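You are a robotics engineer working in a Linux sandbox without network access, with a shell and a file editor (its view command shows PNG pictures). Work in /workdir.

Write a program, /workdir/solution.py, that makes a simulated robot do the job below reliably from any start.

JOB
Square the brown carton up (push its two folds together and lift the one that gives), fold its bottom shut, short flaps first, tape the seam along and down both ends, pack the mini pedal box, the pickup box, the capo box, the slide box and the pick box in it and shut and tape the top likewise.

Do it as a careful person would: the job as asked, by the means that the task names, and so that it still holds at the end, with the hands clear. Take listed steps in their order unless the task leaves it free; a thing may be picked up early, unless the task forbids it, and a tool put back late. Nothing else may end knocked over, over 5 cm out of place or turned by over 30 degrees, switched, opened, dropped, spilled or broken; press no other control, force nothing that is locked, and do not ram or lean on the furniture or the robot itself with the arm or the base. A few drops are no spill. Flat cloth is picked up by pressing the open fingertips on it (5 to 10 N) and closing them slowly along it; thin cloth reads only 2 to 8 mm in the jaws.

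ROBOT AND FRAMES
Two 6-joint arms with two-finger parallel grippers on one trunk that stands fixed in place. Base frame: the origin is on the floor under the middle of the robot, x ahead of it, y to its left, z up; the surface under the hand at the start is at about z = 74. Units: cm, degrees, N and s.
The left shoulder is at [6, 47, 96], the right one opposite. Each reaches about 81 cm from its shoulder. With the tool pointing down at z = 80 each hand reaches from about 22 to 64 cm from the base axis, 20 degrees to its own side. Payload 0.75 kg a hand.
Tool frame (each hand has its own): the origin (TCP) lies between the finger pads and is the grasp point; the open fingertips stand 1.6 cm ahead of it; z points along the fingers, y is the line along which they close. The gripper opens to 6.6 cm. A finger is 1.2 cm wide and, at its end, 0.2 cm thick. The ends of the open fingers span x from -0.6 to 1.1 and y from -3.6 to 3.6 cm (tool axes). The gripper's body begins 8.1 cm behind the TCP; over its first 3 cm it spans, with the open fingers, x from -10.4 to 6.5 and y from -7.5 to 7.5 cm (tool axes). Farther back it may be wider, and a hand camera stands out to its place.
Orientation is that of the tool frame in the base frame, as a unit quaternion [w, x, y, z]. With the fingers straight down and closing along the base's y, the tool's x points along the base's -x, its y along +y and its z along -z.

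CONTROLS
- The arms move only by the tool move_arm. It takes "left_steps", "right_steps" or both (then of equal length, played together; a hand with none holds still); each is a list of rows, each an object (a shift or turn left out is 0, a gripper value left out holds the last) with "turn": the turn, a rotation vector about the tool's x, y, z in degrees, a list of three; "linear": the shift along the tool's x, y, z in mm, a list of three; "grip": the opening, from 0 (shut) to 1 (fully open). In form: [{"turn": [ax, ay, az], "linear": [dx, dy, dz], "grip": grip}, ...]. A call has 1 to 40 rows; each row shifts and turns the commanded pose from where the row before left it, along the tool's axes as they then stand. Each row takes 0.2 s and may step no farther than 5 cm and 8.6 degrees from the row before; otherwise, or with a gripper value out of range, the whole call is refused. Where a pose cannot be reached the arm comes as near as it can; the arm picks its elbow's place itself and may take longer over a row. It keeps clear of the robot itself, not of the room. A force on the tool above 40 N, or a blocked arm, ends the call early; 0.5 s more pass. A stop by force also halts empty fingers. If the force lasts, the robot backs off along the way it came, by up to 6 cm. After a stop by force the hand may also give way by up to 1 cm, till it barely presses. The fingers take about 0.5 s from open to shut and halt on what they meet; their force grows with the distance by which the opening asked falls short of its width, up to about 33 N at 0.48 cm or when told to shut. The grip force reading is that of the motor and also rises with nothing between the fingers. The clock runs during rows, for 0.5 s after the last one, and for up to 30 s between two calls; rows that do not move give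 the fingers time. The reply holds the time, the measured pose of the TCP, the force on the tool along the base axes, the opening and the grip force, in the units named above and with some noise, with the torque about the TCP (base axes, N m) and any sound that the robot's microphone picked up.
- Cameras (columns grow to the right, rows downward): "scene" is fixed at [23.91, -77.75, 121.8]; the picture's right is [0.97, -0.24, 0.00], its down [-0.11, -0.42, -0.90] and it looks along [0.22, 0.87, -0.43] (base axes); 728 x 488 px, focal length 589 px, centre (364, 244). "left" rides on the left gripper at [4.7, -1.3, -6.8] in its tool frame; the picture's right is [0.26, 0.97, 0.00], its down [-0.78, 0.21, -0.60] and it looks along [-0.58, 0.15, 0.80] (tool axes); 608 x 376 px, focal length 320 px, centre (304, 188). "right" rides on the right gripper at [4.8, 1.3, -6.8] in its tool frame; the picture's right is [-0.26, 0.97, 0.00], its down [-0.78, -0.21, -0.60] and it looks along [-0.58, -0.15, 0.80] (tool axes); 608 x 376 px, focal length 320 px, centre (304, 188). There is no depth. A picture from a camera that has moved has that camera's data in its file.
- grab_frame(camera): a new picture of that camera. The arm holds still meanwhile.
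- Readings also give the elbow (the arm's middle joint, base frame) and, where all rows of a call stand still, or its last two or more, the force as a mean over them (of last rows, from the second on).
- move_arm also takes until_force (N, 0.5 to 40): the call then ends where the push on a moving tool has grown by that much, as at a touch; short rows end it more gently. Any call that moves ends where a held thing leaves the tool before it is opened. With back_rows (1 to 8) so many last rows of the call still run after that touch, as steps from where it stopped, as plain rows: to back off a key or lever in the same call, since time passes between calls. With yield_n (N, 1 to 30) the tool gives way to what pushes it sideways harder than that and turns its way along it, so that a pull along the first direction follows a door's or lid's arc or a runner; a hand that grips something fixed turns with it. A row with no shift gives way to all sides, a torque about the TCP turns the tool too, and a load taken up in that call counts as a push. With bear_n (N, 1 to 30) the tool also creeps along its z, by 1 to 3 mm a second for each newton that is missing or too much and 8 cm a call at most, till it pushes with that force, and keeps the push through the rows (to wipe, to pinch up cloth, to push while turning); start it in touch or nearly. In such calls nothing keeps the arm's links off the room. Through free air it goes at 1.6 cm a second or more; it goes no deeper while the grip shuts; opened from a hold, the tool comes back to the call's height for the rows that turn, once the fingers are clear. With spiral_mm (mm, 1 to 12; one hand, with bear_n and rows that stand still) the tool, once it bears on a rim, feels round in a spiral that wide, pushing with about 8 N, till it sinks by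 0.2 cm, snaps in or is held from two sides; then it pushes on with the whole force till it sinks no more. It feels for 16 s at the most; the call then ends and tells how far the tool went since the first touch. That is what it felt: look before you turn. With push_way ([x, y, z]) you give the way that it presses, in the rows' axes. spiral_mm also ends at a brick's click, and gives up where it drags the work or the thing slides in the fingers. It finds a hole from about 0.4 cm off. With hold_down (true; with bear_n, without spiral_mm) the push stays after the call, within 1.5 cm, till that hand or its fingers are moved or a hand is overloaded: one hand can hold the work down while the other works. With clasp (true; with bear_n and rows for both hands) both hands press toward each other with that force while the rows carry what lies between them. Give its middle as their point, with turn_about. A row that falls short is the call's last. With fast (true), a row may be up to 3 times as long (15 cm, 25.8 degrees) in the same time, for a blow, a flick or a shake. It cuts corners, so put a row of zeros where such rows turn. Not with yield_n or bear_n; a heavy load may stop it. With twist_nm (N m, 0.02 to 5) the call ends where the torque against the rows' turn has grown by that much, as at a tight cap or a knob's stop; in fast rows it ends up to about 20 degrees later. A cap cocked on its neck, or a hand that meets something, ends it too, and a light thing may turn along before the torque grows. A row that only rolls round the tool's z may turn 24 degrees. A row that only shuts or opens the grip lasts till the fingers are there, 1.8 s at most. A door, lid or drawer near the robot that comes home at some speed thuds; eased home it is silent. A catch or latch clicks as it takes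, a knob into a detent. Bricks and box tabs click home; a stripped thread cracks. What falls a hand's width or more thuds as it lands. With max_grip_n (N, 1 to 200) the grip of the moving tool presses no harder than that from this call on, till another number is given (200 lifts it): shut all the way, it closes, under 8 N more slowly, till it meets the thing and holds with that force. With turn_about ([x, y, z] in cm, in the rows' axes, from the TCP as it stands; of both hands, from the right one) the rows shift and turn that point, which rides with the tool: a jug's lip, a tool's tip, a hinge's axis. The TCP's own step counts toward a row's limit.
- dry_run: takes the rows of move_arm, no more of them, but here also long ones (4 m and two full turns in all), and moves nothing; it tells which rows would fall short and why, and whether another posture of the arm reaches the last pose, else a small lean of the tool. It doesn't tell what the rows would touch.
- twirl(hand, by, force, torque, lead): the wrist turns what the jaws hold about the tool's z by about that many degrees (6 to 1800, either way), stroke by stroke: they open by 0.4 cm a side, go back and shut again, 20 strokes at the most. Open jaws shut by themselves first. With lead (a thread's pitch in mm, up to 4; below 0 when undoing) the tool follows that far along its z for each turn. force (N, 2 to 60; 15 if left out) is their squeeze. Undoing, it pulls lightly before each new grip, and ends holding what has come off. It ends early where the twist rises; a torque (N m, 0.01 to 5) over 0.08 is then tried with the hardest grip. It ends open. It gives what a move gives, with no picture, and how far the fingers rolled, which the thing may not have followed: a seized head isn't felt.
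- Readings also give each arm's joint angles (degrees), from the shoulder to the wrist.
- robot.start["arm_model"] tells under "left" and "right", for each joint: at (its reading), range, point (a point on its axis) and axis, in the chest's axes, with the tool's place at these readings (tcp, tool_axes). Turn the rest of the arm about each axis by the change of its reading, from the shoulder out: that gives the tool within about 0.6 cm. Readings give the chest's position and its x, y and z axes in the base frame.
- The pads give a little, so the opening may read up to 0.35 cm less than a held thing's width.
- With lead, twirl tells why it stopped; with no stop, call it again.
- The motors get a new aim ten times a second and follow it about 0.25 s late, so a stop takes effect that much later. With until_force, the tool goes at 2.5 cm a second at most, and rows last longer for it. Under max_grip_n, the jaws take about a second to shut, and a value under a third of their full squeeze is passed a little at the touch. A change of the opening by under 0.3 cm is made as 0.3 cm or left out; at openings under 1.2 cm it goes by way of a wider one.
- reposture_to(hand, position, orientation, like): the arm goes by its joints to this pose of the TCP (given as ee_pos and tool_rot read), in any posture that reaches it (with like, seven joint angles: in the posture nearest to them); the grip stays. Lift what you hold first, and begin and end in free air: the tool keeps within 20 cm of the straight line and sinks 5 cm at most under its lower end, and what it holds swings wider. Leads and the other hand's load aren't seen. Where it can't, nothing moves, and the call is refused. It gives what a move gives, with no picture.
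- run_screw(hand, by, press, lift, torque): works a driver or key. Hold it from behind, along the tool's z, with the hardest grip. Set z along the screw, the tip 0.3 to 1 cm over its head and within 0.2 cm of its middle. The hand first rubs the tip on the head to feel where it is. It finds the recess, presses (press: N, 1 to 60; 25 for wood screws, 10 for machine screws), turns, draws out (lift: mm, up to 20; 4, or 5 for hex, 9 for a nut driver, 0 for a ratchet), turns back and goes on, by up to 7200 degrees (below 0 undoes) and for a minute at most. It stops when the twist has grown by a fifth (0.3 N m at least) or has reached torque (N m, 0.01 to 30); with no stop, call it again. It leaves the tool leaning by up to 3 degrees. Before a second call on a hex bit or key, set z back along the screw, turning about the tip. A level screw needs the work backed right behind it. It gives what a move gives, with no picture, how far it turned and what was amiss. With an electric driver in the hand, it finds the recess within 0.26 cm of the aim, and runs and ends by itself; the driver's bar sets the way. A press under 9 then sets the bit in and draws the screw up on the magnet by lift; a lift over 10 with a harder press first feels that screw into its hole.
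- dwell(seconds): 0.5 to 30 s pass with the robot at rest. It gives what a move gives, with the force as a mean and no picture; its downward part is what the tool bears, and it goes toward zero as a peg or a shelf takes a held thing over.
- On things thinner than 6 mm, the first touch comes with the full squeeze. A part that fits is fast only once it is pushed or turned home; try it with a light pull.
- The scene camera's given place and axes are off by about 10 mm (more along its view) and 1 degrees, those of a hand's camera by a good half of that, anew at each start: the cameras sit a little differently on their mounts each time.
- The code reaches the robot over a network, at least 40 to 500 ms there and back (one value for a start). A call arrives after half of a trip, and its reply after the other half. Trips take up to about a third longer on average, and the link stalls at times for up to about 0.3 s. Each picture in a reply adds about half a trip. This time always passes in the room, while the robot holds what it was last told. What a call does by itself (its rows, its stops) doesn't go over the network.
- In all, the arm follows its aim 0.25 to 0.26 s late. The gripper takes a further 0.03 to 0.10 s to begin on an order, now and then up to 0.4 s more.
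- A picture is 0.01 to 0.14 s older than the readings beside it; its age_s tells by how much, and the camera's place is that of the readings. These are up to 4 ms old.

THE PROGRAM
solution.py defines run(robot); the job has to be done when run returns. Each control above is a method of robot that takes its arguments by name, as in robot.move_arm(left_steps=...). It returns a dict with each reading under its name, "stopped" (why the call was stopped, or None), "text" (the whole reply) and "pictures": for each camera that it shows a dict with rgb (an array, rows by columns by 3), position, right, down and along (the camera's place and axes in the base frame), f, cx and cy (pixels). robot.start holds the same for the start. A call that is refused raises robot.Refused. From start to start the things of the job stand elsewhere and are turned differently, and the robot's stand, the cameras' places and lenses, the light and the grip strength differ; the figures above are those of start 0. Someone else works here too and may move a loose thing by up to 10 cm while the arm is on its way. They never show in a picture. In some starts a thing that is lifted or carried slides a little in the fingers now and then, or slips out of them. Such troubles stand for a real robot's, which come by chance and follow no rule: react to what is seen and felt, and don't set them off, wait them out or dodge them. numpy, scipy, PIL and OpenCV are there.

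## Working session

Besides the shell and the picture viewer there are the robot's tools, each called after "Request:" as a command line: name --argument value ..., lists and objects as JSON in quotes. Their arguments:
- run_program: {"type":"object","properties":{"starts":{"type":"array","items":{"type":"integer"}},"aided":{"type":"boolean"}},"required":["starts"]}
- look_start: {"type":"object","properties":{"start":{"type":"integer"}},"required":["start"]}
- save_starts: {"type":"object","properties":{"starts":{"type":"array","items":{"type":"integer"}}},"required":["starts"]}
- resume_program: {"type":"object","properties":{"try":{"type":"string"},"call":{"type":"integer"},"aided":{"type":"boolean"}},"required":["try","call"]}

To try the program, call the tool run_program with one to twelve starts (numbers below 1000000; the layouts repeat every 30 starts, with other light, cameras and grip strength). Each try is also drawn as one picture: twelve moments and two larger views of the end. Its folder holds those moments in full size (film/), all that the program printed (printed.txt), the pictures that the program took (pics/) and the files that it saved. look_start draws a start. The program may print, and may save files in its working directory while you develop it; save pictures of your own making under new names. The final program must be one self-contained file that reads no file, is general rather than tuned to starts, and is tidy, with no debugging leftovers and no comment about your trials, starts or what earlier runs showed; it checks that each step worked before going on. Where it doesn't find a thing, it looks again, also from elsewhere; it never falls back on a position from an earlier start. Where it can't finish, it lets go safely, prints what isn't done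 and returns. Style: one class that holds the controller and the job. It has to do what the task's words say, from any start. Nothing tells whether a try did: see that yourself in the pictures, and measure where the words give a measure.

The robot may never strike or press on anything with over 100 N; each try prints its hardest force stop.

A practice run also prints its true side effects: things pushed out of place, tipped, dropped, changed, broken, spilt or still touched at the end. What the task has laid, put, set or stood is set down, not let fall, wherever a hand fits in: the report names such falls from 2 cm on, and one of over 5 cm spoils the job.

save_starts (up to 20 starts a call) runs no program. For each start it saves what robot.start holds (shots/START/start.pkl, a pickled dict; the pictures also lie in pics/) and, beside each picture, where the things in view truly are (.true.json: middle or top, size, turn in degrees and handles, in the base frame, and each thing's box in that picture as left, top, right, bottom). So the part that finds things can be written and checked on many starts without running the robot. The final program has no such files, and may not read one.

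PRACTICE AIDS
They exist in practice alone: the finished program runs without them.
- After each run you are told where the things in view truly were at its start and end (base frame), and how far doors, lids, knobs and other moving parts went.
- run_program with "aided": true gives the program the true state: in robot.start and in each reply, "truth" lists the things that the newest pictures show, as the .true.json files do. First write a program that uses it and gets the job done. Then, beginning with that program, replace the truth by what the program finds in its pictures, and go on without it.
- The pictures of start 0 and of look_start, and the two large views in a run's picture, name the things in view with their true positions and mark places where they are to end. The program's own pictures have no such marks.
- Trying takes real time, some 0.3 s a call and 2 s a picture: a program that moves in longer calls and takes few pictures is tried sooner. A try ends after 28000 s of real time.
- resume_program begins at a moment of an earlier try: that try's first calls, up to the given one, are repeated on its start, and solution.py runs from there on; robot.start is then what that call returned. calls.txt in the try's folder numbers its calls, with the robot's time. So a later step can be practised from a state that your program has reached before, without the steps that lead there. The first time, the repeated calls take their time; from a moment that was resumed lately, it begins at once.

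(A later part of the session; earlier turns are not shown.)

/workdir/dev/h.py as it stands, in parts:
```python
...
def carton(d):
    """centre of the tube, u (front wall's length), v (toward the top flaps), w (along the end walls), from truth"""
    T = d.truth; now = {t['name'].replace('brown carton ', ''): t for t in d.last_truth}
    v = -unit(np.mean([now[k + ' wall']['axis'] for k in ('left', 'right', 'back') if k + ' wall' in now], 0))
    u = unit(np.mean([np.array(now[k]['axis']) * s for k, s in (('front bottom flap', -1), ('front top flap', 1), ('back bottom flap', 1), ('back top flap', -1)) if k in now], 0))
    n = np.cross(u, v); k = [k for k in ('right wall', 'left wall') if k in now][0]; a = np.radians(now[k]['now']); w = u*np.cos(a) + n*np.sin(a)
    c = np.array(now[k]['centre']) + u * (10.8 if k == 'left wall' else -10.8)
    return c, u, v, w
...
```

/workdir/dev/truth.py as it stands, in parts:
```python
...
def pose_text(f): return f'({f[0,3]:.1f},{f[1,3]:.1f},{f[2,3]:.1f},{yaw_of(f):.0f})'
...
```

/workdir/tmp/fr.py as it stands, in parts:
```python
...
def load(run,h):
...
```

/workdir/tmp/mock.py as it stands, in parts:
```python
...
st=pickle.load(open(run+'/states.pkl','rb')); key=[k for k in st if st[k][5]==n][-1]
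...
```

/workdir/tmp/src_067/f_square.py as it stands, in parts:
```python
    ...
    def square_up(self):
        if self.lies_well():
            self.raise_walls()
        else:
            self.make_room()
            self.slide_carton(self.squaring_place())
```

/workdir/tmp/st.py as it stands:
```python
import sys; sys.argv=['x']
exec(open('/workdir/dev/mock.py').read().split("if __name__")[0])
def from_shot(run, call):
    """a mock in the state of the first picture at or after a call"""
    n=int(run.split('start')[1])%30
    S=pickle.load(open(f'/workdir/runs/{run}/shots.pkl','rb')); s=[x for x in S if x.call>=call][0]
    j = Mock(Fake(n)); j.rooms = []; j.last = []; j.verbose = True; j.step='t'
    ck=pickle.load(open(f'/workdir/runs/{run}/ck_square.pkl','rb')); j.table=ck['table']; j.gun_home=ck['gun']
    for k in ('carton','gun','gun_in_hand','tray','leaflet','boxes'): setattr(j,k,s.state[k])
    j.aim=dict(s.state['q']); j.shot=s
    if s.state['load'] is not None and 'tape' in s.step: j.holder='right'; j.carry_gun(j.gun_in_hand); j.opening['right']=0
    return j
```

```bash
cd /workdir; cat src/b_things.py src/i_pack.py
```

```text
# ---------------------------------------------------------------- the things

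# Each box's size, its colour, and its spot in the carton: along, across and above the floor.
BOXES = {
    'pickup box': SimpleNamespace(size=vec(9.2, 4.6, 3.2), colour=(175, 22, 0.3), spot=(6, -2.2, 0)),
    'slide box': SimpleNamespace(size=vec(7, 3.2, 3.2), colour=(3, 10, 0.52), spot=(-6, -2.4, 0)),
    'mini pedal box': SimpleNamespace(size=vec(10.2, 5.2, 4.4), colour=(24, 10, 0.66), spot=(-0.35, -1.9, 0)),
    'capo box': SimpleNamespace(size=vec(8, 3.8, 2.4), colour=(277, 25, 0.24), spot=(0, -1.9, 4.4)),
    'pick box': SimpleNamespace(size=vec(5.8, 3.6, 2), colour=(50, 9, 0.58), spot=(0, -1.9, 6.8))}
TRAY_FLOOR, TRAY_BLUE = TABLE + 0.4, (212, 25, 0.2)
TRAY = [block(shift(0, 0, 0.2), 32, 19, 0.4)] + [
    part for side in (1, -1) for part in (block(shift(15.7 * side, 0, 0.6), 0.6, 19, 1.2),
                                          block(shift(0, 9.2 * side, 0.6), 32, 0.6, 1.2))]
# The leaflet, from the middle of its foot: the sheet that leans back, the space under it, and the sheet's edges.
SHEET = turn('y', -60) @ shift(15.2)
LEAFLET = [block(SHEET @ shift(0, 0, -4), 31.4, 43, 8), block(shift(13, 0, 5), 12, 43, 10)]
LEAFLET_EDGES = [block(SHEET, 30.4, 42, 0)]

# The tape gun lies on its side: x runs from the handle to the roller, and the roll is on the side of y.
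GUN_MIDDLE = TABLE + 2.9
GUN_HANDLE = [block(shift(-9, -1.6, 0), 12.8, 2.2, 3.2)]
GUN_HEAD = [block(stand(3.4, 0.9, 0, yaw), 10.6, 4.4, 5.8) for yaw in (0, 45, 90, 135)] + [
    block(shift(11.5, -3.8, 0), 7.2, 4.8, 5.8)]
ROLLER, ROLLER_RADIUS = shift(14, -5.05, 0), 1.2
# What the pictures show of it: the edges of the handle, the roll, its hub and the roller; and where it is red.
GUN_EDGES = ([block(shift(-9.05, -1.65, 0), 12.7, 2.1, 3)] + ring(shift(3.4, 0.9, 2.4), 5.4, 28)
             + ring(shift(3.4, 0.9, 2.4), 3.8, 20) + ring(ROLLER @ shift(0, 0, 2.5), ROLLER_RADIUS, 8))
GUN_RED, RED = GUN_HANDLE + [block(stand(3.4, 0.9, 0, yaw), 6.8, 3, 1) for yaw in (0, 45, 90, 135)], (2, 13, 0.25)
# Lifted by its handle, the gun turns in the fingers till the handle meets the hand.
GUN_DROOP = 56
# At this opening the gun is prying the fingers apart, and more push would only twist it.
PRIED = 2.305

# The carton's frame lies in the middle of its tube, with x along the long walls and z toward the
# upper flaps. The walls count counterclockwise from the long one on the side of -y.
CARD, FLAP = 0.36, 8.1
HALF_LENGTH, HALF_WIDTH = 11.0, 8.0
WALL_WIDTH, HINGE_HEIGHT = (2 * HALF_LENGTH, 2 * HALF_WIDTH) * 2, (5.05, 4.7) * 2
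TOP = HINGE_HEIGHT[0] + CARD / 2
ON_FLAPS, ON_BOTTOM = TABLE + HINGE_HEIGHT[0] + FLAP, TABLE + TOP
# From this shear on, the walls no longer lie locked on each other.
AJAR = 8
# The x, y and yaw that are best for taping, for tipping over and for packing.
TAPING, TIPPING, PACKING = (37, -14, -40), (37, -16, -84), (36, -26, 12)
# The roller's way over the carton, in outline: along the seam, above it, and the gun's pitch.
SEAM = np.array([(20, 0, 100), (14.5, -5.5, 102), (12, 3, 102), (3, 3, 92), (-5, 3, 65), (-12.5, 3.5, 36), (-15.5, -2.3, 33),
                 (-15.2, -7.4, 30), (-17, -7, 62), (-19.3, 4.7, 65)])


def box_solid(name):
    return [block(np.eye(4), *BOXES[name].size)]


def gun_grip(slant, skew=0):
    """The tool's frame on the gun's handle."""
    return shift(-5, -1.6, 0.3) @ lean(skew, slant) @ turn('z', 180)


# How the gun comes to sit in the fingers once it is lifted.
USUAL_GRIP = shift(-0.6, -0.15, -0.55) @ gun_grip(GUN_DROOP - 1.5)


def seam_tools(carton_frame, gun_in_hand, along, above, pitch):
    """The tool's frames that bring the roller to places along the seam, reckoned from the shut flaps' face."""
    roller = carton_frame @ shift(along, 0, TOP + above) @ turn('y', pitch) @ turn('x', 90)
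    return roller @ invert(ROLLER) @ invert(gun_in_hand)


def new_carton(frame, shear=90.0, upper=(0, 0, 0, 0), lower=(0, 0, 0, 0)):
    """A carton whose walls meet at the angle `shear`, with its flaps folded in by the given angles."""
    return SimpleNamespace(frame=frame, shear=shear, upper=list(upper), lower=list(lower))


def changed(thing, **changes):
    return SimpleNamespace(**{**vars(thing), **changes})


def lying_carton(ground, shear):
    """The carton on its front wall, whose middle is the origin of `ground`."""
    return new_carton(ground @ turn('x', 90) @ shift(HALF_WIDTH * cos(shear), CARD + HALF_WIDTH * sin(shear)), shear)


def ground_of(carton):
    return carton.frame @ invert(lying_carton(np.eye(4), carton.shear).frame)


def wall_frame(carton, k):
    """The middle of a wall, with y pointing inward."""
    across = shift(HALF_LENGTH) @ turn('z', carton.shear) if k % 2 else shift(
        -HALF_WIDTH * cos(carton.shear), -HALF_WIDTH * sin(carton.shear))
    return carton.frame @ turn('z', 180 * (k // 2)) @ across @ shift(0, -CARD / 2)


def flap_frame(carton, k, angle, lower=False):
    """The hinge of a flap, with z along the flap and y to its inner side."""
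    return wall_frame(carton, k) @ turn('y', 180 * lower) @ shift(0, 0, HINGE_HEIGHT[k]) @ turn('x', -np.asarray(angle))


def flap_block(carton, k, angle, lower=False):
    return block(flap_frame(carton, k, angle, lower) @ shift(0, 0, FLAP / 2), WALL_WIDTH[k] - 0.6, CARD, FLAP)


def carton_solid(carton, without=()):
    """The walls and the flaps, but for the upper flaps that are named."""
    return ([block(wall_frame(carton, k), WALL_WIDTH[k], CARD, 2 * HINGE_HEIGHT[k]) for k in range(4)]
            + [flap_block(carton, k, carton.lower[k], True) for k in range(4)]
            + [flap_block(carton, k, carton.upper[k]) for k in range(4) if k not in without])

    # ------------------------------------------------------------ packing

    def staging_room(self, cartons):
        """Places on the table where a box can change hands, and the room that each has beside each opened carton."""
        x, y = grid(np.arange(24, 50, 1.5), np.arange(-14, 20, 1.5))
        places = np.c_[x, y, np.full(len(x), TABLE + 1)]
        reach = np.minimum(*[62 - norm(places[:, :2] - SHOULDER[hand][:2]) for hand in HANDS])
        room = np.minimum.reduce([reach / 2, x[:, 0] - self.table.near - 4, distance(places, self.around('table', 'carton', *BOXES)) - 5])
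        shadow = [block(shift(0, -2.5), 23, 22, 99)]
        return places, np.minimum(room, (distance(apply(invert(cartons), places), shadow) - 8) / 2)

    def packing_place(self):
        """Where the carton is to stand so that the boxes can change hands to the left of it."""
        return self.choose_place(ON_BOTTOM, PACKING, lambda paths: self.staging_room(paths[:, -1])[1].max(-1))

    def flap_move(self, goal, bent):
        """The right hand's ways to pinch the near long flap deeply, draw the carton to the goal by it and bend it."""
        start, first = self.carton.frame, self.carton.upper[0]

        def pinch(along, skew, roll, depth, share, angle, back=0):
            flap = flap_frame(changed(self.carton, frame=glide(start, goal, share)), 0, angle)
            return flap @ shift(along, 0, depth) @ turn('y', 180 + skew) @ turn('z', roll) @ TIPS @ shift(0, 0, -back)

        along, skew, _, depth = choices = grid(range(-6, 7, 3), range(-60, 61, 10), (0, 180), (1.5, 2.5, 3.5))
        course = np.r_[0, ramp(0, 1), 1, 1, 1], np.r_[[first] * 6, ramp(first, bent, count=3)], np.r_[8, [0] * 9]
        move = Move(pinch, choices, course, 3.5, np.abs(along) / 8 + np.abs(skew) / 100 + depth / 3)
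        return move, carton_solid(changed(self.with_flaps((0,), course[1]), frame=glide(start, goal, course[0])))

    def work_flap(self, goal, bent, rest, press):
        """Draws the open carton to a goal by its near long flap, and holds that bent till its crease has set."""
        first, (move, solid) = self.carton.upper[0], self.flap_move(goal, bent)
        self.park('left')
        pinch = self.plan('take the carton by its flap', {'right': move}, skip=self.packed, carton=solid)['right']
        self.begin({'right': pinch}, 3.5, 0, first, 8)
        self.take_hold('right', pinch(0, first), CARD, 'the flap')
        self.follow({'right': pinch(ramp(0, 1), first)}, step=1)
        self.place_carton(changed(self.carton, frame=goal))
        self.note('towed')

        def bend(*angles):
            crease = flap_frame(self.carton, 0, ramp(*angles, count=8))
            self.follow({'right': pressing('right', pinch(1, ramp(*angles, count=8)), crease, vec(0, 0, -press))}, step=1, swing=4)

        bend(first, first)
        bend(first, (first + bent) / 2)
        self.note('half')
        bend((first + bent) / 2, bent)
        self.note('bent')
        self.wait(10)
        self.note('bent')
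        bend(bent, rest)
        self.follow({'right': pinch(1, rest)}, rest=1)
        self.grip(right=3.5)
        self.follow({'right': pinch(1, rest, 8)}, step=2, free=True)
        self.carton = self.with_flaps((0,), rest)

    @staticmethod
    def box_move(name, start, goal, high):
        """A hand's ways to take a box by its sides and to set it down at the goal."""
        _, width, height = BOXES[name].size

        def hold(slant, roll, half_turn, tilt_start, tilt_goal, box, placed, up=0, back=0):
            tilt = np.where(placed, tilt_goal, tilt_start)
            tips = shift(0, 0, max(height / 2 - 1.9, 1 - height / 2)) @ lean(0, slant) @ turn('z', roll) @ shift(back / 2, 0, -back)
            return shift(0, 0, up + width / 2 * np.abs(sin(tilt))) @ box @ turn('z', half_turn * placed) @ turn('x', tilt) @ tips @ TIPS

        slants, tilts = (-45, -33, -24, -17, -9, 0, 9, 17, 24, 33, 45), (-24, -20, -16, -8, 0, 8, 16, 20, 24)
        slant, _, _, tilt_start, tilt_goal = choices = grid(slants, (0, 180), (0, 180), (-15, -8, 0, 8, 15), tilts)
        cost = np.abs(slant) / 60 + np.abs(tilt_start) / 9 + np.abs(tilt_goal) / 30
        course = np.array([start] * 3 + [goal] * 2), vec(0, 0, 0, 1, 1), vec(4, 0, 9, high, 0), vec(6, 0, 0, 0, 0)
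        return Move(hold, choices, course, width + 1, cost)

    def spot_of(self, name):
        along, across, above = BOXES[name].spot
        return self.carton.frame @ stand(along, across, 1.5 * CARD - HINGE_HEIGHT[0] + above + BOXES[name].size[2] / 2, 90)

    def box_options(self, name):
        return {'skip': (name, *self.packed), 'touch': ('table', 'tray', 'carton'), 'mind_other': False}

    def transfer(self, hand, name, goal, high):
        """Picks a box up and sets it down."""
        def set_down(place, placed, above):
            self.travel({hand: hold(place, placed, above)[0]}, rest=1)
            if placed and hand == 'right':
                self.check_carton([self.picture(hand)])
            self.boxes[name] = place
            self.follow({hand: hold(place, placed, vec(above / 2 + 1, 2))}, step=2)
            self.follow({hand: hold(place, placed, 0)}, step=0.7, rest=1)
            self.note('down', name)
            self.grip(**{hand: width + 0.7})
            self.follow({hand: hold(place, placed, vec(2, above))}, step=1.5, free=True)

        width, move = BOXES[name].size[1], self.box_move(name, self.boxes[name], goal, high)
        hold = self.plan(f'move the {name}', {hand: move}, **self.box_options(name))[hand]
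        self.park(OTHER[hand])
        self.travel({hand: hold(self.boxes[name], 0, 4, 6)[0]}, {hand: min(width + 2.4, OPEN)}, rest=1)
        self.check_box(name, [self.picture(hand)])
        start = self.boxes[name]
        self.take_hold(hand, hold(start, 0, vec(5, 0)), width - 0.1, f'the {name}')
        self.carry((name,), moved(invert(hold(start, 0)[0]) @ start, box_solid(name)), partial(set_down, start, 0, 9))
        self.follow({hand: hold(start, 0, 9)}, step=2, free=True)
        set_down(goal, 1, high)

    def staging_spot(self, name):
        """Where the left hand is to put a box, so that the right one can take it."""
        places, room = self.staging_room(self.carton.frame)
        x, y, _ = places[np.argmax(room)]
        ranked = []
        for spot in stand(x, y, TABLE + BOXES[name].size[2] / 2, np.arange(0, 180, 30)):
            bring = self.weigh({'left': self.box_move(name, self.boxes[name], spot, 7)}, **self.box_options(name))
            pack = self.weigh({'right': self.box_move(name, spot, self.spot_of(name), 17)}, **self.box_options(name))
            if min(bring.room, pack.room) >= 0.1:
                ranked.append((bring.score + pack.score + worth(self.room_for(spot[None], outline(box_solid(name)), name)), spot))
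        if not ranked:
            raise NoRoom(f'there is no place for the {name} to change hands')
        return max(ranked, key=lambda entry: entry[0])[1]

    def pack(self, name):
        """Does what is next to get a box packed: making way for the hand, bringing the box near, or setting it in."""
        if self.carton.upper[0] < -28:
            with suppress(NoRoom):
                return self.transfer('right', name, self.spot_of(name), 17)
            with suppress(NoRoom):
                return self.transfer('left', name, self.staging_spot(name), 7)
        self.work_flap(self.packing_place(), -85, -40, 15)
        return self.look_at_carton()
```

```bash
cd /workdir; cat src/g_carton.py src/h_tape.py
```

```text
    # ------------------------------------------------------------ standing it up and closing it

    def room_for(self, frames, points, *skip):
        """How far a thing, given by points in its frame, keeps from the rest along each of its paths."""
        return distance(apply(frames, points), self.around('table', *skip)).min((-1, -2))

    def footing(self, frames):
        """How freely and how fully the carton stands on the table along each of these paths."""
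        foot = np.unique(outline([block(shift(0, 0, TABLE + 0.6 - frames[0, 0, 2, 3]), 22.8, 16.8, 0)], 1.2), axis=0)
        return np.minimum(self.room_for(frames, foot, 'carton', *self.packed) - 1,
                          apply(frames, foot)[..., 0].min((1, 2)) - self.table.near + 3)

    @staticmethod
    def handiness(frames):
        """How well the left hand reaches the flaps of the carton at each of these places."""
        return (73.5 - norm((origin(frames) - SHOULDER['left'])[:, -1, :2])) / 2

    def taping_room(self, frames):
        """The room for the right arm and the gun along the seam of the carton at each of these places."""
        gun_in_hand = invert(USUAL_GRIP)
        tools, head = seam_tools(frames[:, -1:], gun_in_hand, *SEAM.T), outline(moved(gun_in_hand, GUN_HEAD), 6)
        return np.minimum.reduce([slack('right', tools), distance(apply(tools, head), PLATFORM).min((1, 2)) + 1.5,
                                  self.room_for(tools, head, 'carton', 'platform', 'gun', 'handle', *self.packed)])

    def homing_room(self, frames):
        """The room that the packed carton, at each of these places, leaves for putting the gun back."""
        if not self.packed:
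            return np.full(len(frames), AMPLE)
        points = apply(self.gun_home, outline(GUN_HEAD + GUN_HANDLE))
        return distance(apply(invert(frames[:, -1]), points), [block(np.eye(4), 23, 17, 30)]).min(-1) - 1

    def novelty(self, frames):
        """How far the carton, at each of these places, is from where it has proved too cramped."""
        ends = vec(-1, 1)[:, None] * vec(HALF_LENGTH, 0, 0)
        return np.min([norm(apply(frames[:, -1], ends) - apply(frame, ends)).max(-1) / 2 for frame in self.cramped], 0)

    def best_place(self, paths, wish, margins, cost=0.0):
        """Which of the carton's paths best keeps the margins and ends near the wished x, y and yaw."""
        x, y, yaw = paths[:, -1, 0, 3], paths[:, -1, 1, 3], yaw_of(paths[:, -1])
        cost, best = np.ravel(cost) + np.hypot(x - wish[0], (y - wish[1]) / 1.5) + np.abs(yaw - wish[2]) / 5, (-np.inf,)
        for batch in np.array_split(np.argsort(cost), 30):
            if 15 - cost[batch[0]] > best[0]:
                room = np.minimum.reduce([margin(paths[batch]) for margin in (self.footing, *margins)])
                best = max(best, *zip(10 * np.minimum(room, 1.5) - cost[batch], batch))
        return best[1]

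    def choose_place(self, height, wish, *margins):
        x, y, yaw = grid(range(-9, 9), np.arange(-13.5, 8, 1.5), range(-30, 16, 5))
        places = stand(wish[0] + x, wish[1] + y, height, wish[2] + yaw)
        return places[self.best_place(places, wish, margins), 0]

    def closing_place(self, height):
        """Where both hands reach the flaps, and the gun has room along the seam."""
        return self.choose_place(height, TAPING, self.taping_room, self.handiness, self.homing_room)

    def stand_up(self, goal):
        """Takes the lying carton by its uppermost near flap, and stands it on its other end."""
        start, carton = self.carton.frame, self.carton
        heading, points = yaw_of(start), outline(carton_solid(changed(carton, frame=np.eye(4))))

        def carried(half_turns, lift, share):
            tilt, moving = 90 * np.clip(1.1 - share / 0.6, 0, 1), np.clip((share - 0.1) / 0.8, 0, 1)
            height = (goal[2, 3] - TABLE) * cos(tilt) + (start[2, 3] - TABLE) * sin(tilt)
            x, y = (start[k, 3] + (goal[k, 3] - start[k, 3]) * moving for k in (0, 1))
            yaw = heading + (yaw_of(goal) + 180 * half_turns - heading) * np.clip((share - 0.2) / 0.7, 0, 1)
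            return stand(x, y, TABLE + height + lift * np.minimum(1, 10 * np.minimum(share, 1 - share)), yaw) @ turn('x', tilt)

        def pinch(half_turns, lift, along, skew, pitch, roll, share, back=0):
            flap = flap_frame(changed(carton, frame=carried(half_turns, lift, share)), 2, -pitch * np.clip(1 - 4 * share, 0, 1))
            return flap @ shift(along, 0, FLAP - 2.3) @ turn('y', 180 + skew) @ turn('z', roll) @ shift(0, 0, -back)

        choices = grid((-1, 0, 1), (3, 10), (-5, 0, 5), range(-50, 51, 20), (0, 7, 14), (0, 180))
        half_turns, lift, along, skew, pitch, _ = choices
        shares = np.linspace(0, 1, 11)
        tight = np.clip(1.5 - self.room_for(carried(half_turns, lift, shares[1:-1]), points, 'carton'), 0, 9)[:, None]
        cost = 2 * tight + lift / 30 + np.abs(along) / 8 + np.abs(skew) / 100 + pitch / 14 + np.abs(half_turns) / 5
        move = Move(pinch, choices, (np.r_[0, shares, 1], np.r_[7, 0 * shares, 7]), 4, cost)
        self.park('left')
        pinch = self.plan('stand the carton up', {'right': move}, skip=('carton',))['right']
        self.begin({'right': pinch}, 4, 0, 7)
        self.take_hold('right', pinch(0), CARD, 'the flap')
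        self.carton = changed(carton, frame=goal)
        self.follow({'right': pinch(np.linspace(0, 1, 41))}, step=1.8, rest=2)
        self.note('stood', self.width('right'))
        self.grip(right=4)
        self.follow({'right': pinch(1, 8)}, step=2, free=True)

    @staticmethod
    def clasp_moves(way, place, tilts, rolls):
        """Both hands' ways to clasp the carton's ends at a place on them, and to take it along a way.

        The way gives the carton's frames for shares of it. Only fingertips that meet the card
        squarely hold on it, so the hands tilt as little as they can.
        """
        def clasp(end, first, last, roll, share, gap=0, up=0):
            tilt = first + (last - first) * np.minimum(1.4 * share, 1)
            tips = shift(0, *place) @ turn('z', end) @ shift(HALF_LENGTH + CARD + 0.6 * sin(tilt) + gap)
            return shift(0, 0, up) @ way(share) @ tips @ lean(180, 90 - tilt) @ turn('z', roll * cos(end)) @ TIPS

        first, last, _ = choices = grid(tilts, tilts, rolls)
        shares = np.linspace(0, 1, 13)
        course = np.r_[0, shares, 1], np.r_[2.5, 0 * shares, 2.5], np.r_[5, 0 * shares, 5]
        cost = (first + last) / 100 + 2 * (np.maximum(first, last) > 5)
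        return {hand: Move(partial(clasp, end), choices, course, 5.8, cost) for hand, end in zip(HANDS, (180, 0))}

    def clasp_carton(self, purpose, way, moves, force):
        def squeezed(shares):
            return {hand: pressed(hand, tools, push * way(shares)[..., :3, 0])
                    for (hand, tools), push in zip(at(poses, shares).items(), (force, -force))}

        poses = self.plan(purpose, moves, skip=('carton', *self.packed))
        self.begin(poses, 5.8, 0, 2.5, 5)
        self.follow(at(poses, 0, vec(2.5, 0.5)), step=1.5)
        self.follow(squeezed(vec(0)), step=0.5, rest=1)
        self.note('clasped')
        self.follow(squeezed(np.linspace(0, 0.5, 16)), step=1.5)
        self.note('half')
        self.follow(squeezed(np.linspace(0.5, 1, 16)), step=1.5, rest=1)
        self.note('carried')
        self.follow(at(poses, 1, vec(0.5, 2.5, 2.5), vec(0, 0, 5)), free=True)

    def shunt_carton(self, wish, *margins):
        """Slides the standing carton toward a wished place.

        Slanting fingertips slip sideways on card; so it goes mostly lengthwise, and turns only a little at a time.
        """
        start = self.carton.frame

        def way(first, turned, second, aside, share):
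            a, b, c = (np.clip(3 * share - k, 0, 1) for k in range(3))
            return start @ shift(first * a) @ turn('z', turned * b) @ shift(second * c, aside * c)

        first, _, second, aside = choices = grid(range(-10, 11, 2), range(-28, 29, 2), range(-10, 11, 2), (-2.5, 0, 2.5))
        cost = (np.abs(first) + np.abs(second)) / 6 + np.abs(aside) / 1.5
        best = self.best_place(way(*choices, vec(1, 1.5, 2, 3) / 3), wish, margins, cost)
        way = partial(way, *[column[best, 0] for column in choices])
        self.clasp_carton('move the carton', way, self.clasp_moves(way, (0, 2.5), (0, 3, 25, 35, 45, 55, 62), (0, 180)), 7)
        self.place_carton(changed(self.carton, frame=way(1.0)))

    def tip_over(self):
        """Lays the carton on its far wall."""
        start = self.carton.frame

        def way(ground, share):
            tilt = np.interp(share, (0.1, 0.9), (0, 90))
            height = (ON_FLAPS - TABLE) * cos(tilt) + (HALF_WIDTH + CARD) * sin(tilt) + np.interp(share, (0, 0.1, 0.9, 1), (0, 2, 2, 0))
            return glide(start @ shift(0, 0, TABLE - start[2, 3]), ground, tilt / 90) @ shift(0, 0, height) @ turn('x', -tilt)

        def moves(ground):
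            return self.clasp_moves(partial(way, ground), (-4, 0), (0, 3), range(-60, 1, 15))

        ground = max(stand(38, vec(-14, -17, -20, -23), TABLE, -90),
                     key=lambda ground: self.weigh(moves(ground), skip=('carton',)).score + ground[1, 3] / 20)
        self.clasp_carton('tip the carton over', partial(way, ground), moves(ground), 10)
        self.carton = changed(lying_carton(ground, 90), lower=[90] * 4)

    def turn_over(self):
        """Does what is next to bring the taped end down: lining the carton up, tipping it, or standing it up."""
        if lying(self.carton):
            self.stand_up(self.packing_place())
        else:
            try:
                self.tip_over()
            except NoRoom:
                self.shunt_carton(TIPPING, lambda paths: 1.5 - np.abs(yaw_of(paths[:, -1]) - TIPPING[2]) / 8)

    def flap_tip(self, k, angle, reach, out, up, along=0):
        """A level frame where fingertips meet an upper flap's outer face, with x toward that face.

        While the flap is steep, they meet its edge with their tapered sides.
        """
        carton = changed(self.carton, shear=90)
        tip = origin(flap_frame(carton, k, angle) @ shift(along * (1 - k // 2 * 2), -0.4, reach))
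        early = (FLAP - reach) * np.maximum(0.3 * cos(angle) - sin(angle), 0)
        return stand(tip[..., 0], tip[..., 1], tip[..., 2] + up, yaw_of(wall_frame(carton, k)) + 90) @ shift(-early - out)

    def with_flaps(self, walls, angles):
        """The carton with some of its upper flaps at an angle, or going through several."""
        return changed(self.carton, upper=[angles if k in walls else a for k, a in enumerate(self.carton.upper)])

    def fold_short_flaps(self):
        """Pushes both short flaps in together, and so far down that they come to rest about level."""
        first = min(self.carton.upper[1::2])

        def push(k, tilt, slant, more, roll, angle, out=0, up=0):
            tip = self.flap_tip(k, angle, np.interp(angle, (60, 120, 150), (6, 4.5, 3.5)), out, up)
            return tip @ turn('x', tilt) @ lean(0, slant + more * np.interp(angle, (90, 135), (1, 0))) @ turn('z', roll) @ TIPS

        tilt, slant, more, roll = choices = grid((-18, -9, 0, 9, 18), (3, 8, 13, 17, 22), (0, 18), (-90, 0, 90, 180))
        # Leaning farther, the finger's tapered side would meet the crease.
        cost = 9 * (slant > np.select([roll == 0, roll == 180], [22, 17], 13)) + np.abs(tilt) / 40 + slant / 60
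        course = np.maximum(vec(0, 0, 0, 50, 95, 142), first), vec(2.5, 2.5, 0, 0, 0, 0), vec(6, 0, 0, 0, 0, 0)
        moves = {hand: Move(partial(push, k), choices, course, 0, cost) for hand, k in zip(HANDS, (3, 1))}
        poses = self.plan('fold the short flaps', moves, touch=('carton',), skip=self.packed,
                          carton=carton_solid(self.with_flaps((1, 3), course[0])))
        self.begin(poses, 0, first, 2.5, 6)
        self.follow(at(poses, first, vec(2.5, 0)), step=1.5)
        self.follow(at(poses, ramp(first, 165, count=20)), step=1)
        self.wait(10)
        self.note('shorts')
        self.follow(at(poses, ramp(165, 60, count=7)), step=1.5)
        self.follow(at(poses, 60, 2, 6), step=2.5, free=True)
        self.carton = changed(self.with_flaps((1, 3), 84), shear=90)

    def fold_long_flaps(self):
        """Pushes both long flaps shut together, and holds them till their creases have set."""
        first = min(self.carton.upper[::2])

        def push(k, along, bearing, slant, roll, angle, out=0, up=0):
            return self.flap_tip(k, angle, 6.2, out, up, along) @ lean(bearing, slant) @ turn('z', roll) @ TIPS

        bearing, slant, roll = choices = grid(range(-140, 141, 20), (12, 22, 32, 44, 54), (-90, 0, 90, 180))
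        course = np.maximum(vec(0, 0, 0, 45, 90), first), vec(1.2, 1.2, 0, 0, 0), vec(5, 0, 0, 0, 0)
        cost = np.abs(bearing) / 300 + np.maximum(15 - slant * cos(bearing), 0) / 15 + (roll % 180) / 300
        variants = [{hand: Move(partial(push, k, along), choices, course, 0, cost - along / 40) for hand, k in zip(HANDS, (2, 0))}
                    for along in (0, -4, -7.5)]
        poses = self.plan('fold the long flaps', *variants, touch=('carton',), skip=self.packed,
                          carton=carton_solid(self.with_flaps((0, 2), course[0])))
        self.begin(poses, 0, first, 1.2, 5)
        self.follow(at(poses, first, vec(1.2, 0)), step=1.5)
        # The long flaps wedge on the corners of the short ones, which give way only slowly.
        for angle in range(int(first) + 15, 66, 8):
            self.follow(at(poses, angle), step=0.8, rest=1)
            for _ in range(5):
                if sum(self.behind(hand) for hand in HANDS) < 2.4:
                    break
                self.wait(2)
            self.note('half', angle)
        self.follow({hand: join(poses[hand](ramp(66, 88)), pressed(hand, tools, vec(0, 0, -13))) for hand, tools in at(poses, 92).items()}, step=1)
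        self.wait(10)
        self.note('bent')
        self.follow(at(poses, ramp(88, 35)), step=1.5)
        self.follow(at(poses, 35, 1, 5), step=2.5, free=True)
        self.carton = self.with_flaps((0, 2), 53)

    # ------------------------------------------------------------ the tape gun

    def grasp_handle(self, take):
        self.travel({'right': take(0, 8)[0]}, {'right': 5.4}, rest=1)
        self.confirm('the tape gun', self.gun, shows_colour([self.picture('right')], RED, moved(self.gun, GUN_HANDLE)[0]))
        if self.gun_home is None:
            self.gun_home = self.gun
        self.take_hold('right', take(0), 2.15, 'the handle')

    def drag_gun(self, goal):
        """Takes the gun by its handle and draws it over the table."""
        self.look_at_gun()
        start = self.gun

        def take(slant, skew, roll, share, back=0):
            return glide(start, goal, share) @ gun_grip(slant, skew) @ turn('z', roll) @ shift(0, 0, -back)

        _, skew, _ = choices = grid((0, 10), (-10, 0, 10), (0, 180))
        move = Move(take, choices, (vec(0, 0, 1, 1), vec(8, 0, 0, 8)), 5.4, np.abs(skew) / 8)
        take = self.plan('move the tape gun', {'right': move}, skip=('gun', 'handle'), touch=('table',))['right']
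        self.grasp_handle(take)
        self.follow({'right': take(ramp(0, 1))}, rest=1)
        self.grip(right=5.4)
        self.gun = goal
        self.follow({'right': take(1, 8)}, step=2.5, free=True)

    def plan_tilt(self, gun, grip, purpose):
        """The right hand's way to the gun's handle, and on with it till the gun hangs against the hand in this grip."""
        def take(slant, skew, share, back=0, up=0):
            skewed = gun @ gun_grip(0, skew) @ invert(gun_grip(0))
            tilted = skewed @ shift(15.2, 0, -2.9) @ turn('y', 40 * share) @ shift(-15.2, 0, 2.9)
            return shift(0, 0, up) @ tilted @ grip @ turn('y', (slant - GUN_DROOP) * (1 - share)) @ shift(0, 0, -back)

        slant, skew = choices = grid((0, 8, 16, 24), range(-15, 16, 5))
        course = vec(0, 0, 0.5, 1, 1), vec(8, 0, 0, 0, 0), vec(0, 0, 0, 0, 8)
        move = Move(take, choices, course, 5.4, np.abs(skew) / 12 - slant / 60)
        return self.plan(purpose, {'right': move}, skip=('gun', 'handle'), touch=('table',))['right']

    def lift_gun(self):
        """Raises the handle in a light grip, so that the gun turns against the hand; then grips hard and lifts it."""
        self.look_at_gun()
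        try:
            take = self.plan_tilt(self.gun, gun_grip(GUN_DROOP), 'take the tape gun')
        except NoRoom:
            self.drag_gun(self.gun_aside())
            take = self.plan_tilt(self.gun, gun_grip(GUN_DROOP), 'take the tape gun')
        self.grasp_handle(take)
        self.carry_gun(invert(gun_grip(GUN_DROOP)))
        try:
            self.follow({'right': take(ramp(0, 1.05, count=8))}, step=1.5, rest=2, max_grip_n=12)
        finally:
            self.follow({'right': self.aimed('right')}, rest=4, max_grip_n=200)
        self.follow({'right': take(1, 0, 8)}, step=1.5, rest=1, free=True)

    def carry_gun(self, gun_in_hand):
        self.gun_in_hand = gun_in_hand
        self.carry(('gun', 'handle'), moved(gun_in_hand, GUN_HEAD + GUN_HANDLE), partial(self.lay_gun_down, self.gun))

    def lay_gun_down(self, goal):
        """Sets the gun's head on the table, and lowers the handle, which turns in the fingers."""
        take = self.plan_tilt(goal, invert(self.gun_in_hand), 'lay the tape gun down')
        self.travel({'right': take(1, 0, 8)[0]})
        self.gun = goal
        self.follow({'right': take(ramp(1, 0, count=8))}, step=1, rest=2)
        self.note('laid')
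        self.grip(right=5.4)
        self.follow({'right': take(0, 8)}, step=2, free=True)

    def gun_aside(self):
        """A place for the gun that leaves room for packing."""
        x, y, _ = origin(self.gun)
        return stand(np.clip(x, 38, 48), min(y, max(-63, self.table.right + 9)), GUN_MIDDLE, np.clip(yaw_of(self.gun), -15, 15))

    def gun_is_home(self):
        off = step_between(self.gun_home, self.gun)
        return norm(off[:2]) < 3 and abs(off[5]) < 22

    def gun_tools(self, *course):
        return seam_tools(self.carton.frame, self.gun_in_hand, *course)

    def plan_holds(self):
        """The left hand's ways to hold the long flaps shut ahead of the gun, and later the carton beside it."""
        def hold(along, aside, bearing, slant, roll, up, back=0):
            tips = self.carton.frame @ shift(along, aside, TOP + up)
            return tips @ lean(bearing, slant) @ shift(0, 0, -back) @ turn('z', roll) @ TIPS

        def roll_along(*stations):
            return Move(lambda _, *course: self.gun_tools(*course)[None], grid((0,)), SEAM[list(stations)].T, 2.2)

        along, _, bearing, _, _ = choices = grid((-7, -5, -3), (0,), (-30, -15, 0, 15), (25, 35, 45, 55), (0, 180))
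        first = {'left': Move(hold, choices, (vec(8, 4, 0, 0, 0, 7), vec(0, 0, 0, 0, 0, 8)), OPEN, np.abs(along + 3) / 8 + np.abs(bearing) / 40),
                 'right': roll_along(0, 0, 1, 2, 3, 3)}
        along, *_ = choices = grid((-7, -4, 0, 4), (6.5,), range(-135, -29, 15), (35, 45, 55, 62), (0, 180))
        second = {'left': Move(hold, choices, (np.r_[4, [0] * 7], np.r_[6, [0] * 7]), 4, np.abs(along) / 8),
                  'right': roll_along(3, 3, 4, 5, 6, 7, 8, 9)}
        shut = carton_solid(changed(self.carton, upper=[90] * 4))
        return [self.plan('hold the carton for taping', moves, touch=('carton',), skip=('platform',), carton=shut)['left']
                for moves in (first, second)]

    def roll(self, *points, step=0.8):
        """Takes the roller through points: along the seam, above it, the gun's pitch, and the pushes backward and down."""
        along, above, pitch, back, down = [ramp(*values, count=3) for values in zip(*points)]
        tools, forces = self.gun_tools(along, above, pitch), origin(turn('z', yaw_of(self.carton.frame)) @ shift(-back, 0, -down))
        self.follow({'right': pressing('right', tools, tools @ self.gun_in_hand @ ROLLER, forces)}, step=step, swing=4)
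        self.note('roll', points[-1])

    def roll_over(self, normal, *points):
        """Rolls from point to point on a face whose normal is the carton's x (0) or z (2).

        Wherever the roller halts, the gun's place in the hand is corrected by where it feels the face to be.
        """
        first = self.gun_in_hand
        for last, point in zip(points[:1] + points, points):
            for _ in range(3):
                self.roll(last, point)
                if self.width('right') > PRIED:
                    break
                to_carton = invert(self.carton.frame) @ self.tool('right')
                miss = (vec(point[0], 0, TOP + point[1]) - origin(to_carton @ self.gun_in_hand @ ROLLER)) * np.eye(3)[normal]
                self.carry_gun(invert(to_carton) @ shift(*miss) @ to_carton @ self.gun_in_hand)
                self.note('felt', miss[normal])
                if norm(origin(self.gun_in_hand) - origin(first)) > 3.5:
                    self.carry_gun(first)
                    raise Trouble('the roller does not meet the carton where it should')
                if norm(miss) < 0.35:
                    break
                last = point

    def tape_seam(self):
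        """Tapes up one end, along the seam and down the other end, while the left hand holds the carton."""
        hold, brace = self.plan_holds()
        corner, end, top = HALF_LENGTH + CARD, HALF_LENGTH + CARD + ROLLER_RADIUS, ROLLER_RADIUS
        self.travel({'left': hold(8)[0], 'right': self.gun_tools(20, 0, 100)}, {'left': OPEN}, rest=1)
        self.check_carton([self.picture('left')])
        self.follow({'left': hold(vec(5, 1))}, step=0.8)
        self.follow({'left': pressed('left', hold(0.5), vec(0, 0, -15))}, step=0.7, rest=1, openings={'left': 4.5})
        self.note('held')
        self.roll((end + 3, -5.5, 102, 0, 0), (end + 0.5, -5.5, 102, 0, 0), step=1.5)
        self.roll_over(0, (end, -5.5, 102, 7, 0), (end, -2.5, 102, 7, -2))
        self.roll((end, -2.5, 102, 7, -2), (end, 0, 102, 7, -2), (end - 0.3, top + 1.3, 102, 5, 0), (corner - 0.6, top + 1.3, 102, 0, 0))
        self.roll_over(2, (corner - 0.6, top, 102, 0, 7), (8, top, 97, 2, 7), (5, top, 92, 2, 7))
        self.carton = changed(self.carton, upper=[90] * 4)
        self.follow({'left': hold(vec(2, 7), vec(0, 8))}, step=1.5, free=True)
        self.travel({'left': brace(4, 6)[0]}, {'left': 4})
        self.follow({'left': join(brace(vec(3, 0.6)), pressed('left', brace(0.4), vec(0, 0, -12)))}, step=1, rest=1)
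        self.roll_over(2, (5, top, 92, 2, 7), (0.5, top, 78, 2, 7), (-4, top, 65, 2, 7), (-9, top, 41, 1, 7))
        self.roll((-9, top, 41, 1, 7), (-corner, top, 36, 2, 7), (-end - 0.9, top - 0.4, 34, 1, 2), (-end - 0.9, -0.7, 33, 0, 0))
        self.roll_over(0, (-end, -0.7, 33, -7, 0), (-end, -3, 31, -7, 2), (-end, -5.5, 30, -7, 2))
        self.passes += 1
        # Rocking the gun forward draws the tape over the blade.
        self.roll((-end, -5.5, 30, -7, 2), (-end - 0.5, -5.5, 48, -3, 0), (-end - 4, -5.5, 62, 0, 0))
        self.roll((-end - 4, -5.5, 62, 0, 0), (-end - 6, -2, 65, 0, 0), (-end - 6, 6, 65, 0, 0), step=1.2)
        self.follow({'left': brace(vec(2, 4), vec(0, 6))}, step=2, free=True)

    def tape(self):
        self.lift_gun()
        self.look_at_held_gun()
        self.tape_seam()
        try:
            self.lay_gun_down(self.gun_home if self.packed else self.gun_aside())
        except NoRoom:
            self.load.put_back()
```

```bash
cd /workdir; cat dev/mock.py; cat dev/x1.py; cat fin.sh dv.sh lg.sh
```

```text
import sys
for f in ('src/a_geom','src/b_things','src/c_vision','src/c_w_fit'): exec(compile(open(f'/workdir/{f}.py').read(),f,'exec'))
import glob
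exec(compile(''.join(open(f).read() for f in sorted(glob.glob('/workdir/src/[d-y]_*.py'))),'cls','exec'))
for f in ('dev/truth','dev/layouts'): exec(compile(open(f'/workdir/{f}.py').read(),f,'exec'))
import time, traceback
np.set_printoptions(precision=1, suppress=True, linewidth=200)
FROM = ([x[2:] for x in sys.argv if x.startswith('f=')] + [''])[0]
class Fake:
    Refused = RuntimeError
    def __init__(s, n):
        s.start = pickle.load(open(f'/workdir/shots/{n}/start.pkl', 'rb')); s.time = 0
class Mock(CartonPacker):
    """no physics: the hands are where they are aimed"""
    def joints(s, hand): return s.aim[hand] if hasattr(s, 'aim') else read_joints(hand, s.reading)
    def play(s, tracks, openings=None, rest=0, free=False, **feel):
        if (openings or {}).get(s.holder): s.holder = s.load = None
        s.opening.update(openings or {}); s.robot.time += .2 * (max([len(t) for t in tracks.values()], default=0) + rest) + .8
        for h, t in tracks.items(): s.aim[h] = t[-1]
    def wait(s, t): s.robot.time += t
    def width(s, hand): return 2
    def picture(s, hand): return SimpleNamespace(camera=s.tool(hand) @ s.mount[hand])
    def note(s, *a): pass
    def open_folds(s, *a):
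        s.reading = {'right_finger_force': 2}; super().open_folds(*a); return True
    def tool(s, h): return s.aimed(h)
    def command_for(s, *a): return None
    def behind(s, h): return 0
    def look_at_carton(s): s.look_at(origin(s.carton.frame), HANDS)
    def look_at_gun(s): s.look_at(origin(s.gun), ('right',), span=36, slants=(10, 25))
    def look_at_box(s, name): s.look_at(origin(s.boxes[name]), ('left' if s.boxes[name][1, 3] > -8 else 'right',), span=34, slants=(0, 12, 25))
    def look_at_tape(s, end): s.taped.add(end)
    def check_carton(s, *a): pass
    check_box = check_carton
    def roll_over(s, normal, *points): s.roll(*points)
    def holds(s, hand, w): return True
    def weigh(s, moves, **o):
        b = super().weigh(moves, **o); b.moves, b.o = moves, o; s.last.append(b); return b
    def explain(s, b):
        o = dict(b.o); o.pop('mind_other', 0); touch, skip = o.pop('touch', ()), o.pop('skip', ()); S = {k: v for k, v in {**s.solids(), **o}.items() if k not in skip}; out = []; Q = {}; B = {}
        for h, m in b.moves.items():
            P = b.poses[h](*m.course); P = P.reshape(-1, 4, 4); q = Q[h] = inverse(h, P); B[h] = s.balls(h, m.opening); c, r = arm_balls(h, q, B[h])
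            sl = [slack(h, P[i:i + 1]) for i in range(len(P))]; i = np.argmin(sl); L = [(sl[i], f'slack@{i}{q[i].round().astype(int).tolist()}'.replace(' ', ''))]
            for k, v in S.items():
                f = TIP_BALLS * (k in touch); d = distance(c[:, f:], v) - r[f:]; i, n = np.unravel_index(d.argmin(), d.shape); L.append((d.min(), f'{k}@{i}b{n + f}'))
            out += [f'{h[0]}:{t}={v:.1f}' for v, t in sorted(L)[:3] if v < 1]
        for h in HANDS: Q.setdefault(h, s.aim[h]); B.setdefault(h, s.balls(h))
        g = np.ravel(s.apart(Q, B)); return ' {' + ' '.join(out) + (f' apart@{g.argmin()}={g.min():.1f}' if g.min() < 1 else '') + '}'
    def plan(s, purpose, *v, **o):
        s.last = []
        try: return super().plan(purpose, *v, **o)
        finally:
            b = max(s.last, key=lambda x: x.score)
            if purpose != 'look' or b.room < .1: s.rooms.append(f'{s.step}:{b.room:.1f}' + (str([[round(float(np.ravel(a)[0]), 1) for a in [y for x in p.args for y in (x.args if isinstance(x, partial) else [x])] if not callable(a) and np.size(a) == 1] for p in b.poses.values()]).replace(' ', '').replace('.0', '') if s.verbose else '') + (s.explain(b) if b.room < (.6 if s.verbose else .1) else ''))
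shows_colour = lambda *a: True
find_grip = lambda *a: USUAL_GRIP
exec([x for x in open('/workdir/dev/harness.py').read().split('\n\n') if 'def short' in x][0].split("def log(*a): print(*a, file=open('log.txt', 'a'))")[1])
def trial(n, verbose=False, until=None, cls=Mock):
    j = cls(Fake(n)); w = layout(n); j.rooms = []; j.last = []; j.verbose = verbose; t0 = time.time()
    for k in ('carton', 'gun', 'tray', 'leaflet', 'boxes'): setattr(j, k, getattr(w, k))
    j.table = SimpleNamespace(near=w.table[0], right=w.gun[1, 3] - 32)
    j.aim = {h: vec(*q) for h, q in zip(HANDS, SURVEY[-1])}; end = 'ok'
    try:
        for aim, reached, action, look in j.steps():
            j.step = name = short(aim); k = 0
            while not reached():
                action(); look(); k += 1
                if name in ('stand', 'square', 'turn', 'tow'): j.rooms.append(pose_text(j.carton.frame))
                if k > 6: raise Trouble('loops')
            if k > {'square': 2, 'turn': 3, 'pickup': 3}.get(name, 2 if aim.startswith('pack') else 1): end += f' {name}x{k}'
            if name == until: break
    except Trouble as e: end = f'TROUBLE {j.step}: {e} {[x.lineno for x in traceback.extract_tb(e.__traceback__)][1:]}'
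    R = j.rooms[max([0] + [i for i, r in enumerate(j.rooms) if r.startswith(FROM)][:1]):]
    if not verbose: R = [r for r in R if r[0] != '(' and ('{' in r and end != 'ok' and r is R[-1] or .1 <= float(r.split(':')[1].split()[0]) < .45 and r.count("tape") < 9)]
    print(n, end, f'{j.robot.time:.0f}s cpu{time.time() - t0:.0f}', *R, flush=True); return j
if __name__ == '__main__':
    a = sys.argv[1:]; v = '-v' in a; until = [x[2:] for x in a if x.startswith('u=')]
    for n in [int(x) for x in a if x.isdigit()] or range(30): trial(n, v, until[0] if until else None)
class X(Dev):
    NOTES = ('upright', 'left gone', 'stood', 'carried', 'bent', 'shorts')
def run(robot): practise(robot, X)
#!/bin/bash
# ./fin.sh : final build (notes stripped)
cd /workdir; cat src/[a-z]_*.py | grep -v '^ *self\.note(' > solution.py; python3 -m py_compile solution.py && grep -n "note" solution.py; python3 -m pyflakes solution.py 2>/dev/null; wc -l solution.py
#!/bin/bash
# ./dv.sh dev/xNN.py : practice build
cd /workdir; cat src/[a-y]_*.py dev/truth.py dev/harness.py "$@" > solution.py; python3 -m py_compile solution.py
#!/bin/bash
# ./lg.sh RUN START 'regex' : compact logs
sed -e 's/U\[0, 0, 0, 0\] //g; s/L\[0, 0, 0, 0\]//g; s/L\[90, 90, 90, 90\]/L90/g; s/up-\?0.00 //g; s/up-\?1.00 //g; s/, /,/g; s/-0\.0\([],)]\)/0\1/g; s/\.0\([],) ]\)/\1/g; s/^ *//; s/  */ /g' /workdir/runs/${1}_start$2/log.txt | grep -E "${3:-.}" | uniq
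```

```bash
cd /workdir; cat > tmp/q5.py <<'E'
exec(open('/workdir/tmp/st.py').read())
for run in ('071_start103','071_start113'):
    S=pickle.load(open(f'/workdir/runs/{run}/shots.pkl','rb'))
    j=from_shot(run,S[-1].call)
    try: j.square_up()
    except Trouble as e: print(e, [x.name for x in traceback.extract_tb(e.__traceback__)])
    print(pose_text(j.carton.frame),pose_text(j.gun),*j.rooms,sep='\n  ')
    print({k:pose_text(v) for k,v in j.boxes.items()}, pose_text(j.tray))
E
OMP_NUM_THREADS=1 python3 tmp/q5.py; ./lg.sh 071 103 | head -20 | cut -c1-250;  ./lg.sh 071 113 | head -20 | cut -c1-250
```

```text
there is no room to square the carton up ['<module>', 'square_up', 'raise_walls', 'plan_squaring', 'plan', 'plan']
(34.7,-22.5,74.7,-91)
  (36.0,-48.4,76.9,-1)
  t:2.0[[35,-13,0,90]]
  t:-0.8[[0,44,-78],[0,90]] {r:gun@1b17=-0.8}
{'pickup box': '(46.0,34.9,76.0,71)', 'slide box': '(52.9,26.1,76.0,69)', 'mini pedal box': '(41.6,21.6,76.6,72)', 'capo box': '(49.4,15.9,75.6,70)', 'pick box': '(56.0,35.4,75.4,73)'} (48.2,27.1,74.0,71)
there is no room to square the carton up ['<module>', 'square_up', 'raise_walls', 'plan_squaring', 'plan', 'plan']
(35.0,-22.0,74.7,-90)
  (36.6,-47.9,76.9,-1)
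  t:2.0[[35,-13,0,90]]
  t:-0.9[[0,44,-78],[0,90]] {r:gun@1b17=-0.9}
{'pickup box': '(31.5,23.4,76.0,-30)', 'slide box': '(41.6,28.2,76.0,-34)', 'mini pedal box': '(43.5,16.1,76.6,-31)', 'capo box': '(50.8,22.5,75.6,-33)', 'pick box': '(33.1,33.1,75.4,-29)'} (39.6,24.0,74.0,-31)
24 survey see (34.7,-22.4,74.7,-91) sh2 like 0.34 TRUE (35,-22,74.6,-90) sh2 
24 survey gun (36,-48.4,76.9,-1) (-0.5,-0.4,0,-1) 
24 survey box pickup box (46,34.9,76,71) (0.2,-0.6,0,-1) t0 
24 survey box slide box (52.9,26.1,76,69) (0.2,-0.7,0,-1) t0 
24 survey box mini pedal box (41.6,21.6,76.6,72) (0.1,-0.6,0,-0) t0 
24 survey box capo box (49.4,15.9,75.6,70) (0,-0.6,0,-0) t0 
24 survey box pick box (56,35.4,75.4,73) (0.3,-0.7,0,-0) t0 
table namespace(near=np.float64(21.2),right=np.float64(-80.475)) leaflet (52.6,-16.6,74,-1) (53.4,-16,74,0) tray (48.2,27.1,74,71) (48.1,27.6,74,72)
25 square WITHDRAW <run_path>.NoRoom: there is no room to square the carton up
31 square see (34.7,-22.5,74.7,-91) sh3 like 0.35 TRUE (35,-22,74.6,-90) sh2 
31 square WITHDRAW <run_path>.NoRoom: there is no room to square the carton up
37 square see (34.7,-22.5,74.7,-91) sh3 like 0.35 TRUE (35,-22,74.7,-90) sh2 
37 square WITHDRAW <run_path>.NoRoom: there is no room to square the carton up
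43 square see (34.7,-22.5,74.7,-91) sh3 like 0.35 TRUE (35,-22,74.7,-90) sh2 
43 square WITHDRAW <run_path>.NoRoom: there is no room to square the carton up
49 square see (34.7,-22.5,74.7,-91) sh3 like 0.35 TRUE (35,-22,74.7,-90) sh2 
49 square WITHDRAW <run_path>.NoRoom: there is no room to square the carton up
55 square see (34.7,-22.5,74.7,-91) sh3 like 0.35 TRUE (35,-22,74.7,-90) sh2 
55 square WITHDRAW <run_path>.NoRoom: there is no room to square the carton up
61 square see (34.7,-22.5,74.7,-91) sh3 like 0.35 TRUE (35,-22,74.7,-90) sh2 
24 survey see (35.1,-22.1,74.6,-90) sh1 like 0.32 TRUE (35,-22,74.6,-90) sh2 
24 survey gun (36.6,-47.9,76.9,-1) (0.1,0.1,0,-1) 
24 survey box pickup box (31.5,23.4,76,-30) (0.1,-0.2,0,1) t0 
24 survey box slide box (41.6,28.2,76,-34) (0.2,-0.1,0,-1) t0 
24 survey box mini pedal box (43.5,16.1,76.6,-31) (0.1,-0.3,0,0) t0 
24 survey box capo box (50.8,22.5,75.6,-33) (0.1,-0.2,0,-0) t0 
24 survey box pick box (33.1,33.1,75.4,-29) (0.1,-0.2,0,1) t0 
table namespace(near=np.float64(21.7),right=np.float64(-79.925)) leaflet (53.4,-16.1,74,0) (53.4,-16,74,0) tray (39.6,24,74,-31) (39.6,24,74,149)
25 square WITHDRAW <run_path>.NoRoom: there is no room to square the carton up
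31 square see (35,-22,74.7,-90) sh2 like 0.33 TRUE (35,-22,74.6,-90) sh2 
31 square WITHDRAW <run_path>.NoRoom: there is no room to square the carton up
37 square see (35,-22,74.6,-90) sh2 like 0.33 TRUE (35,-22,74.6,-90) sh2 
37 square WITHDRAW <run_path>.NoRoom: there is no room to square the carton up
43 square see (35,-22,74.7,-90) sh2 like 0.33 TRUE (35,-22,74.6,-90) sh2 
43 square WITHDRAW <run_path>.NoRoom: there is no room to square the carton up
49 square see (35,-22,74.7,-90) sh2 like 0.33 TRUE (35,-22,74.6,-90) sh2 
49 square WITHDRAW <run_path>.NoRoom: there is no room to square the carton up
55 square see (35,-22,74.6,-90) sh2 like 0.33 TRUE (35,-22,74.6,-90) sh2 
55 square WITHDRAW <run_path>.NoRoom: there is no room to square the carton up
61 square see (35,-22,74.6,-90) sh2 like 0.33 TRUE (35,-22,74.6,-90) sh2 
```

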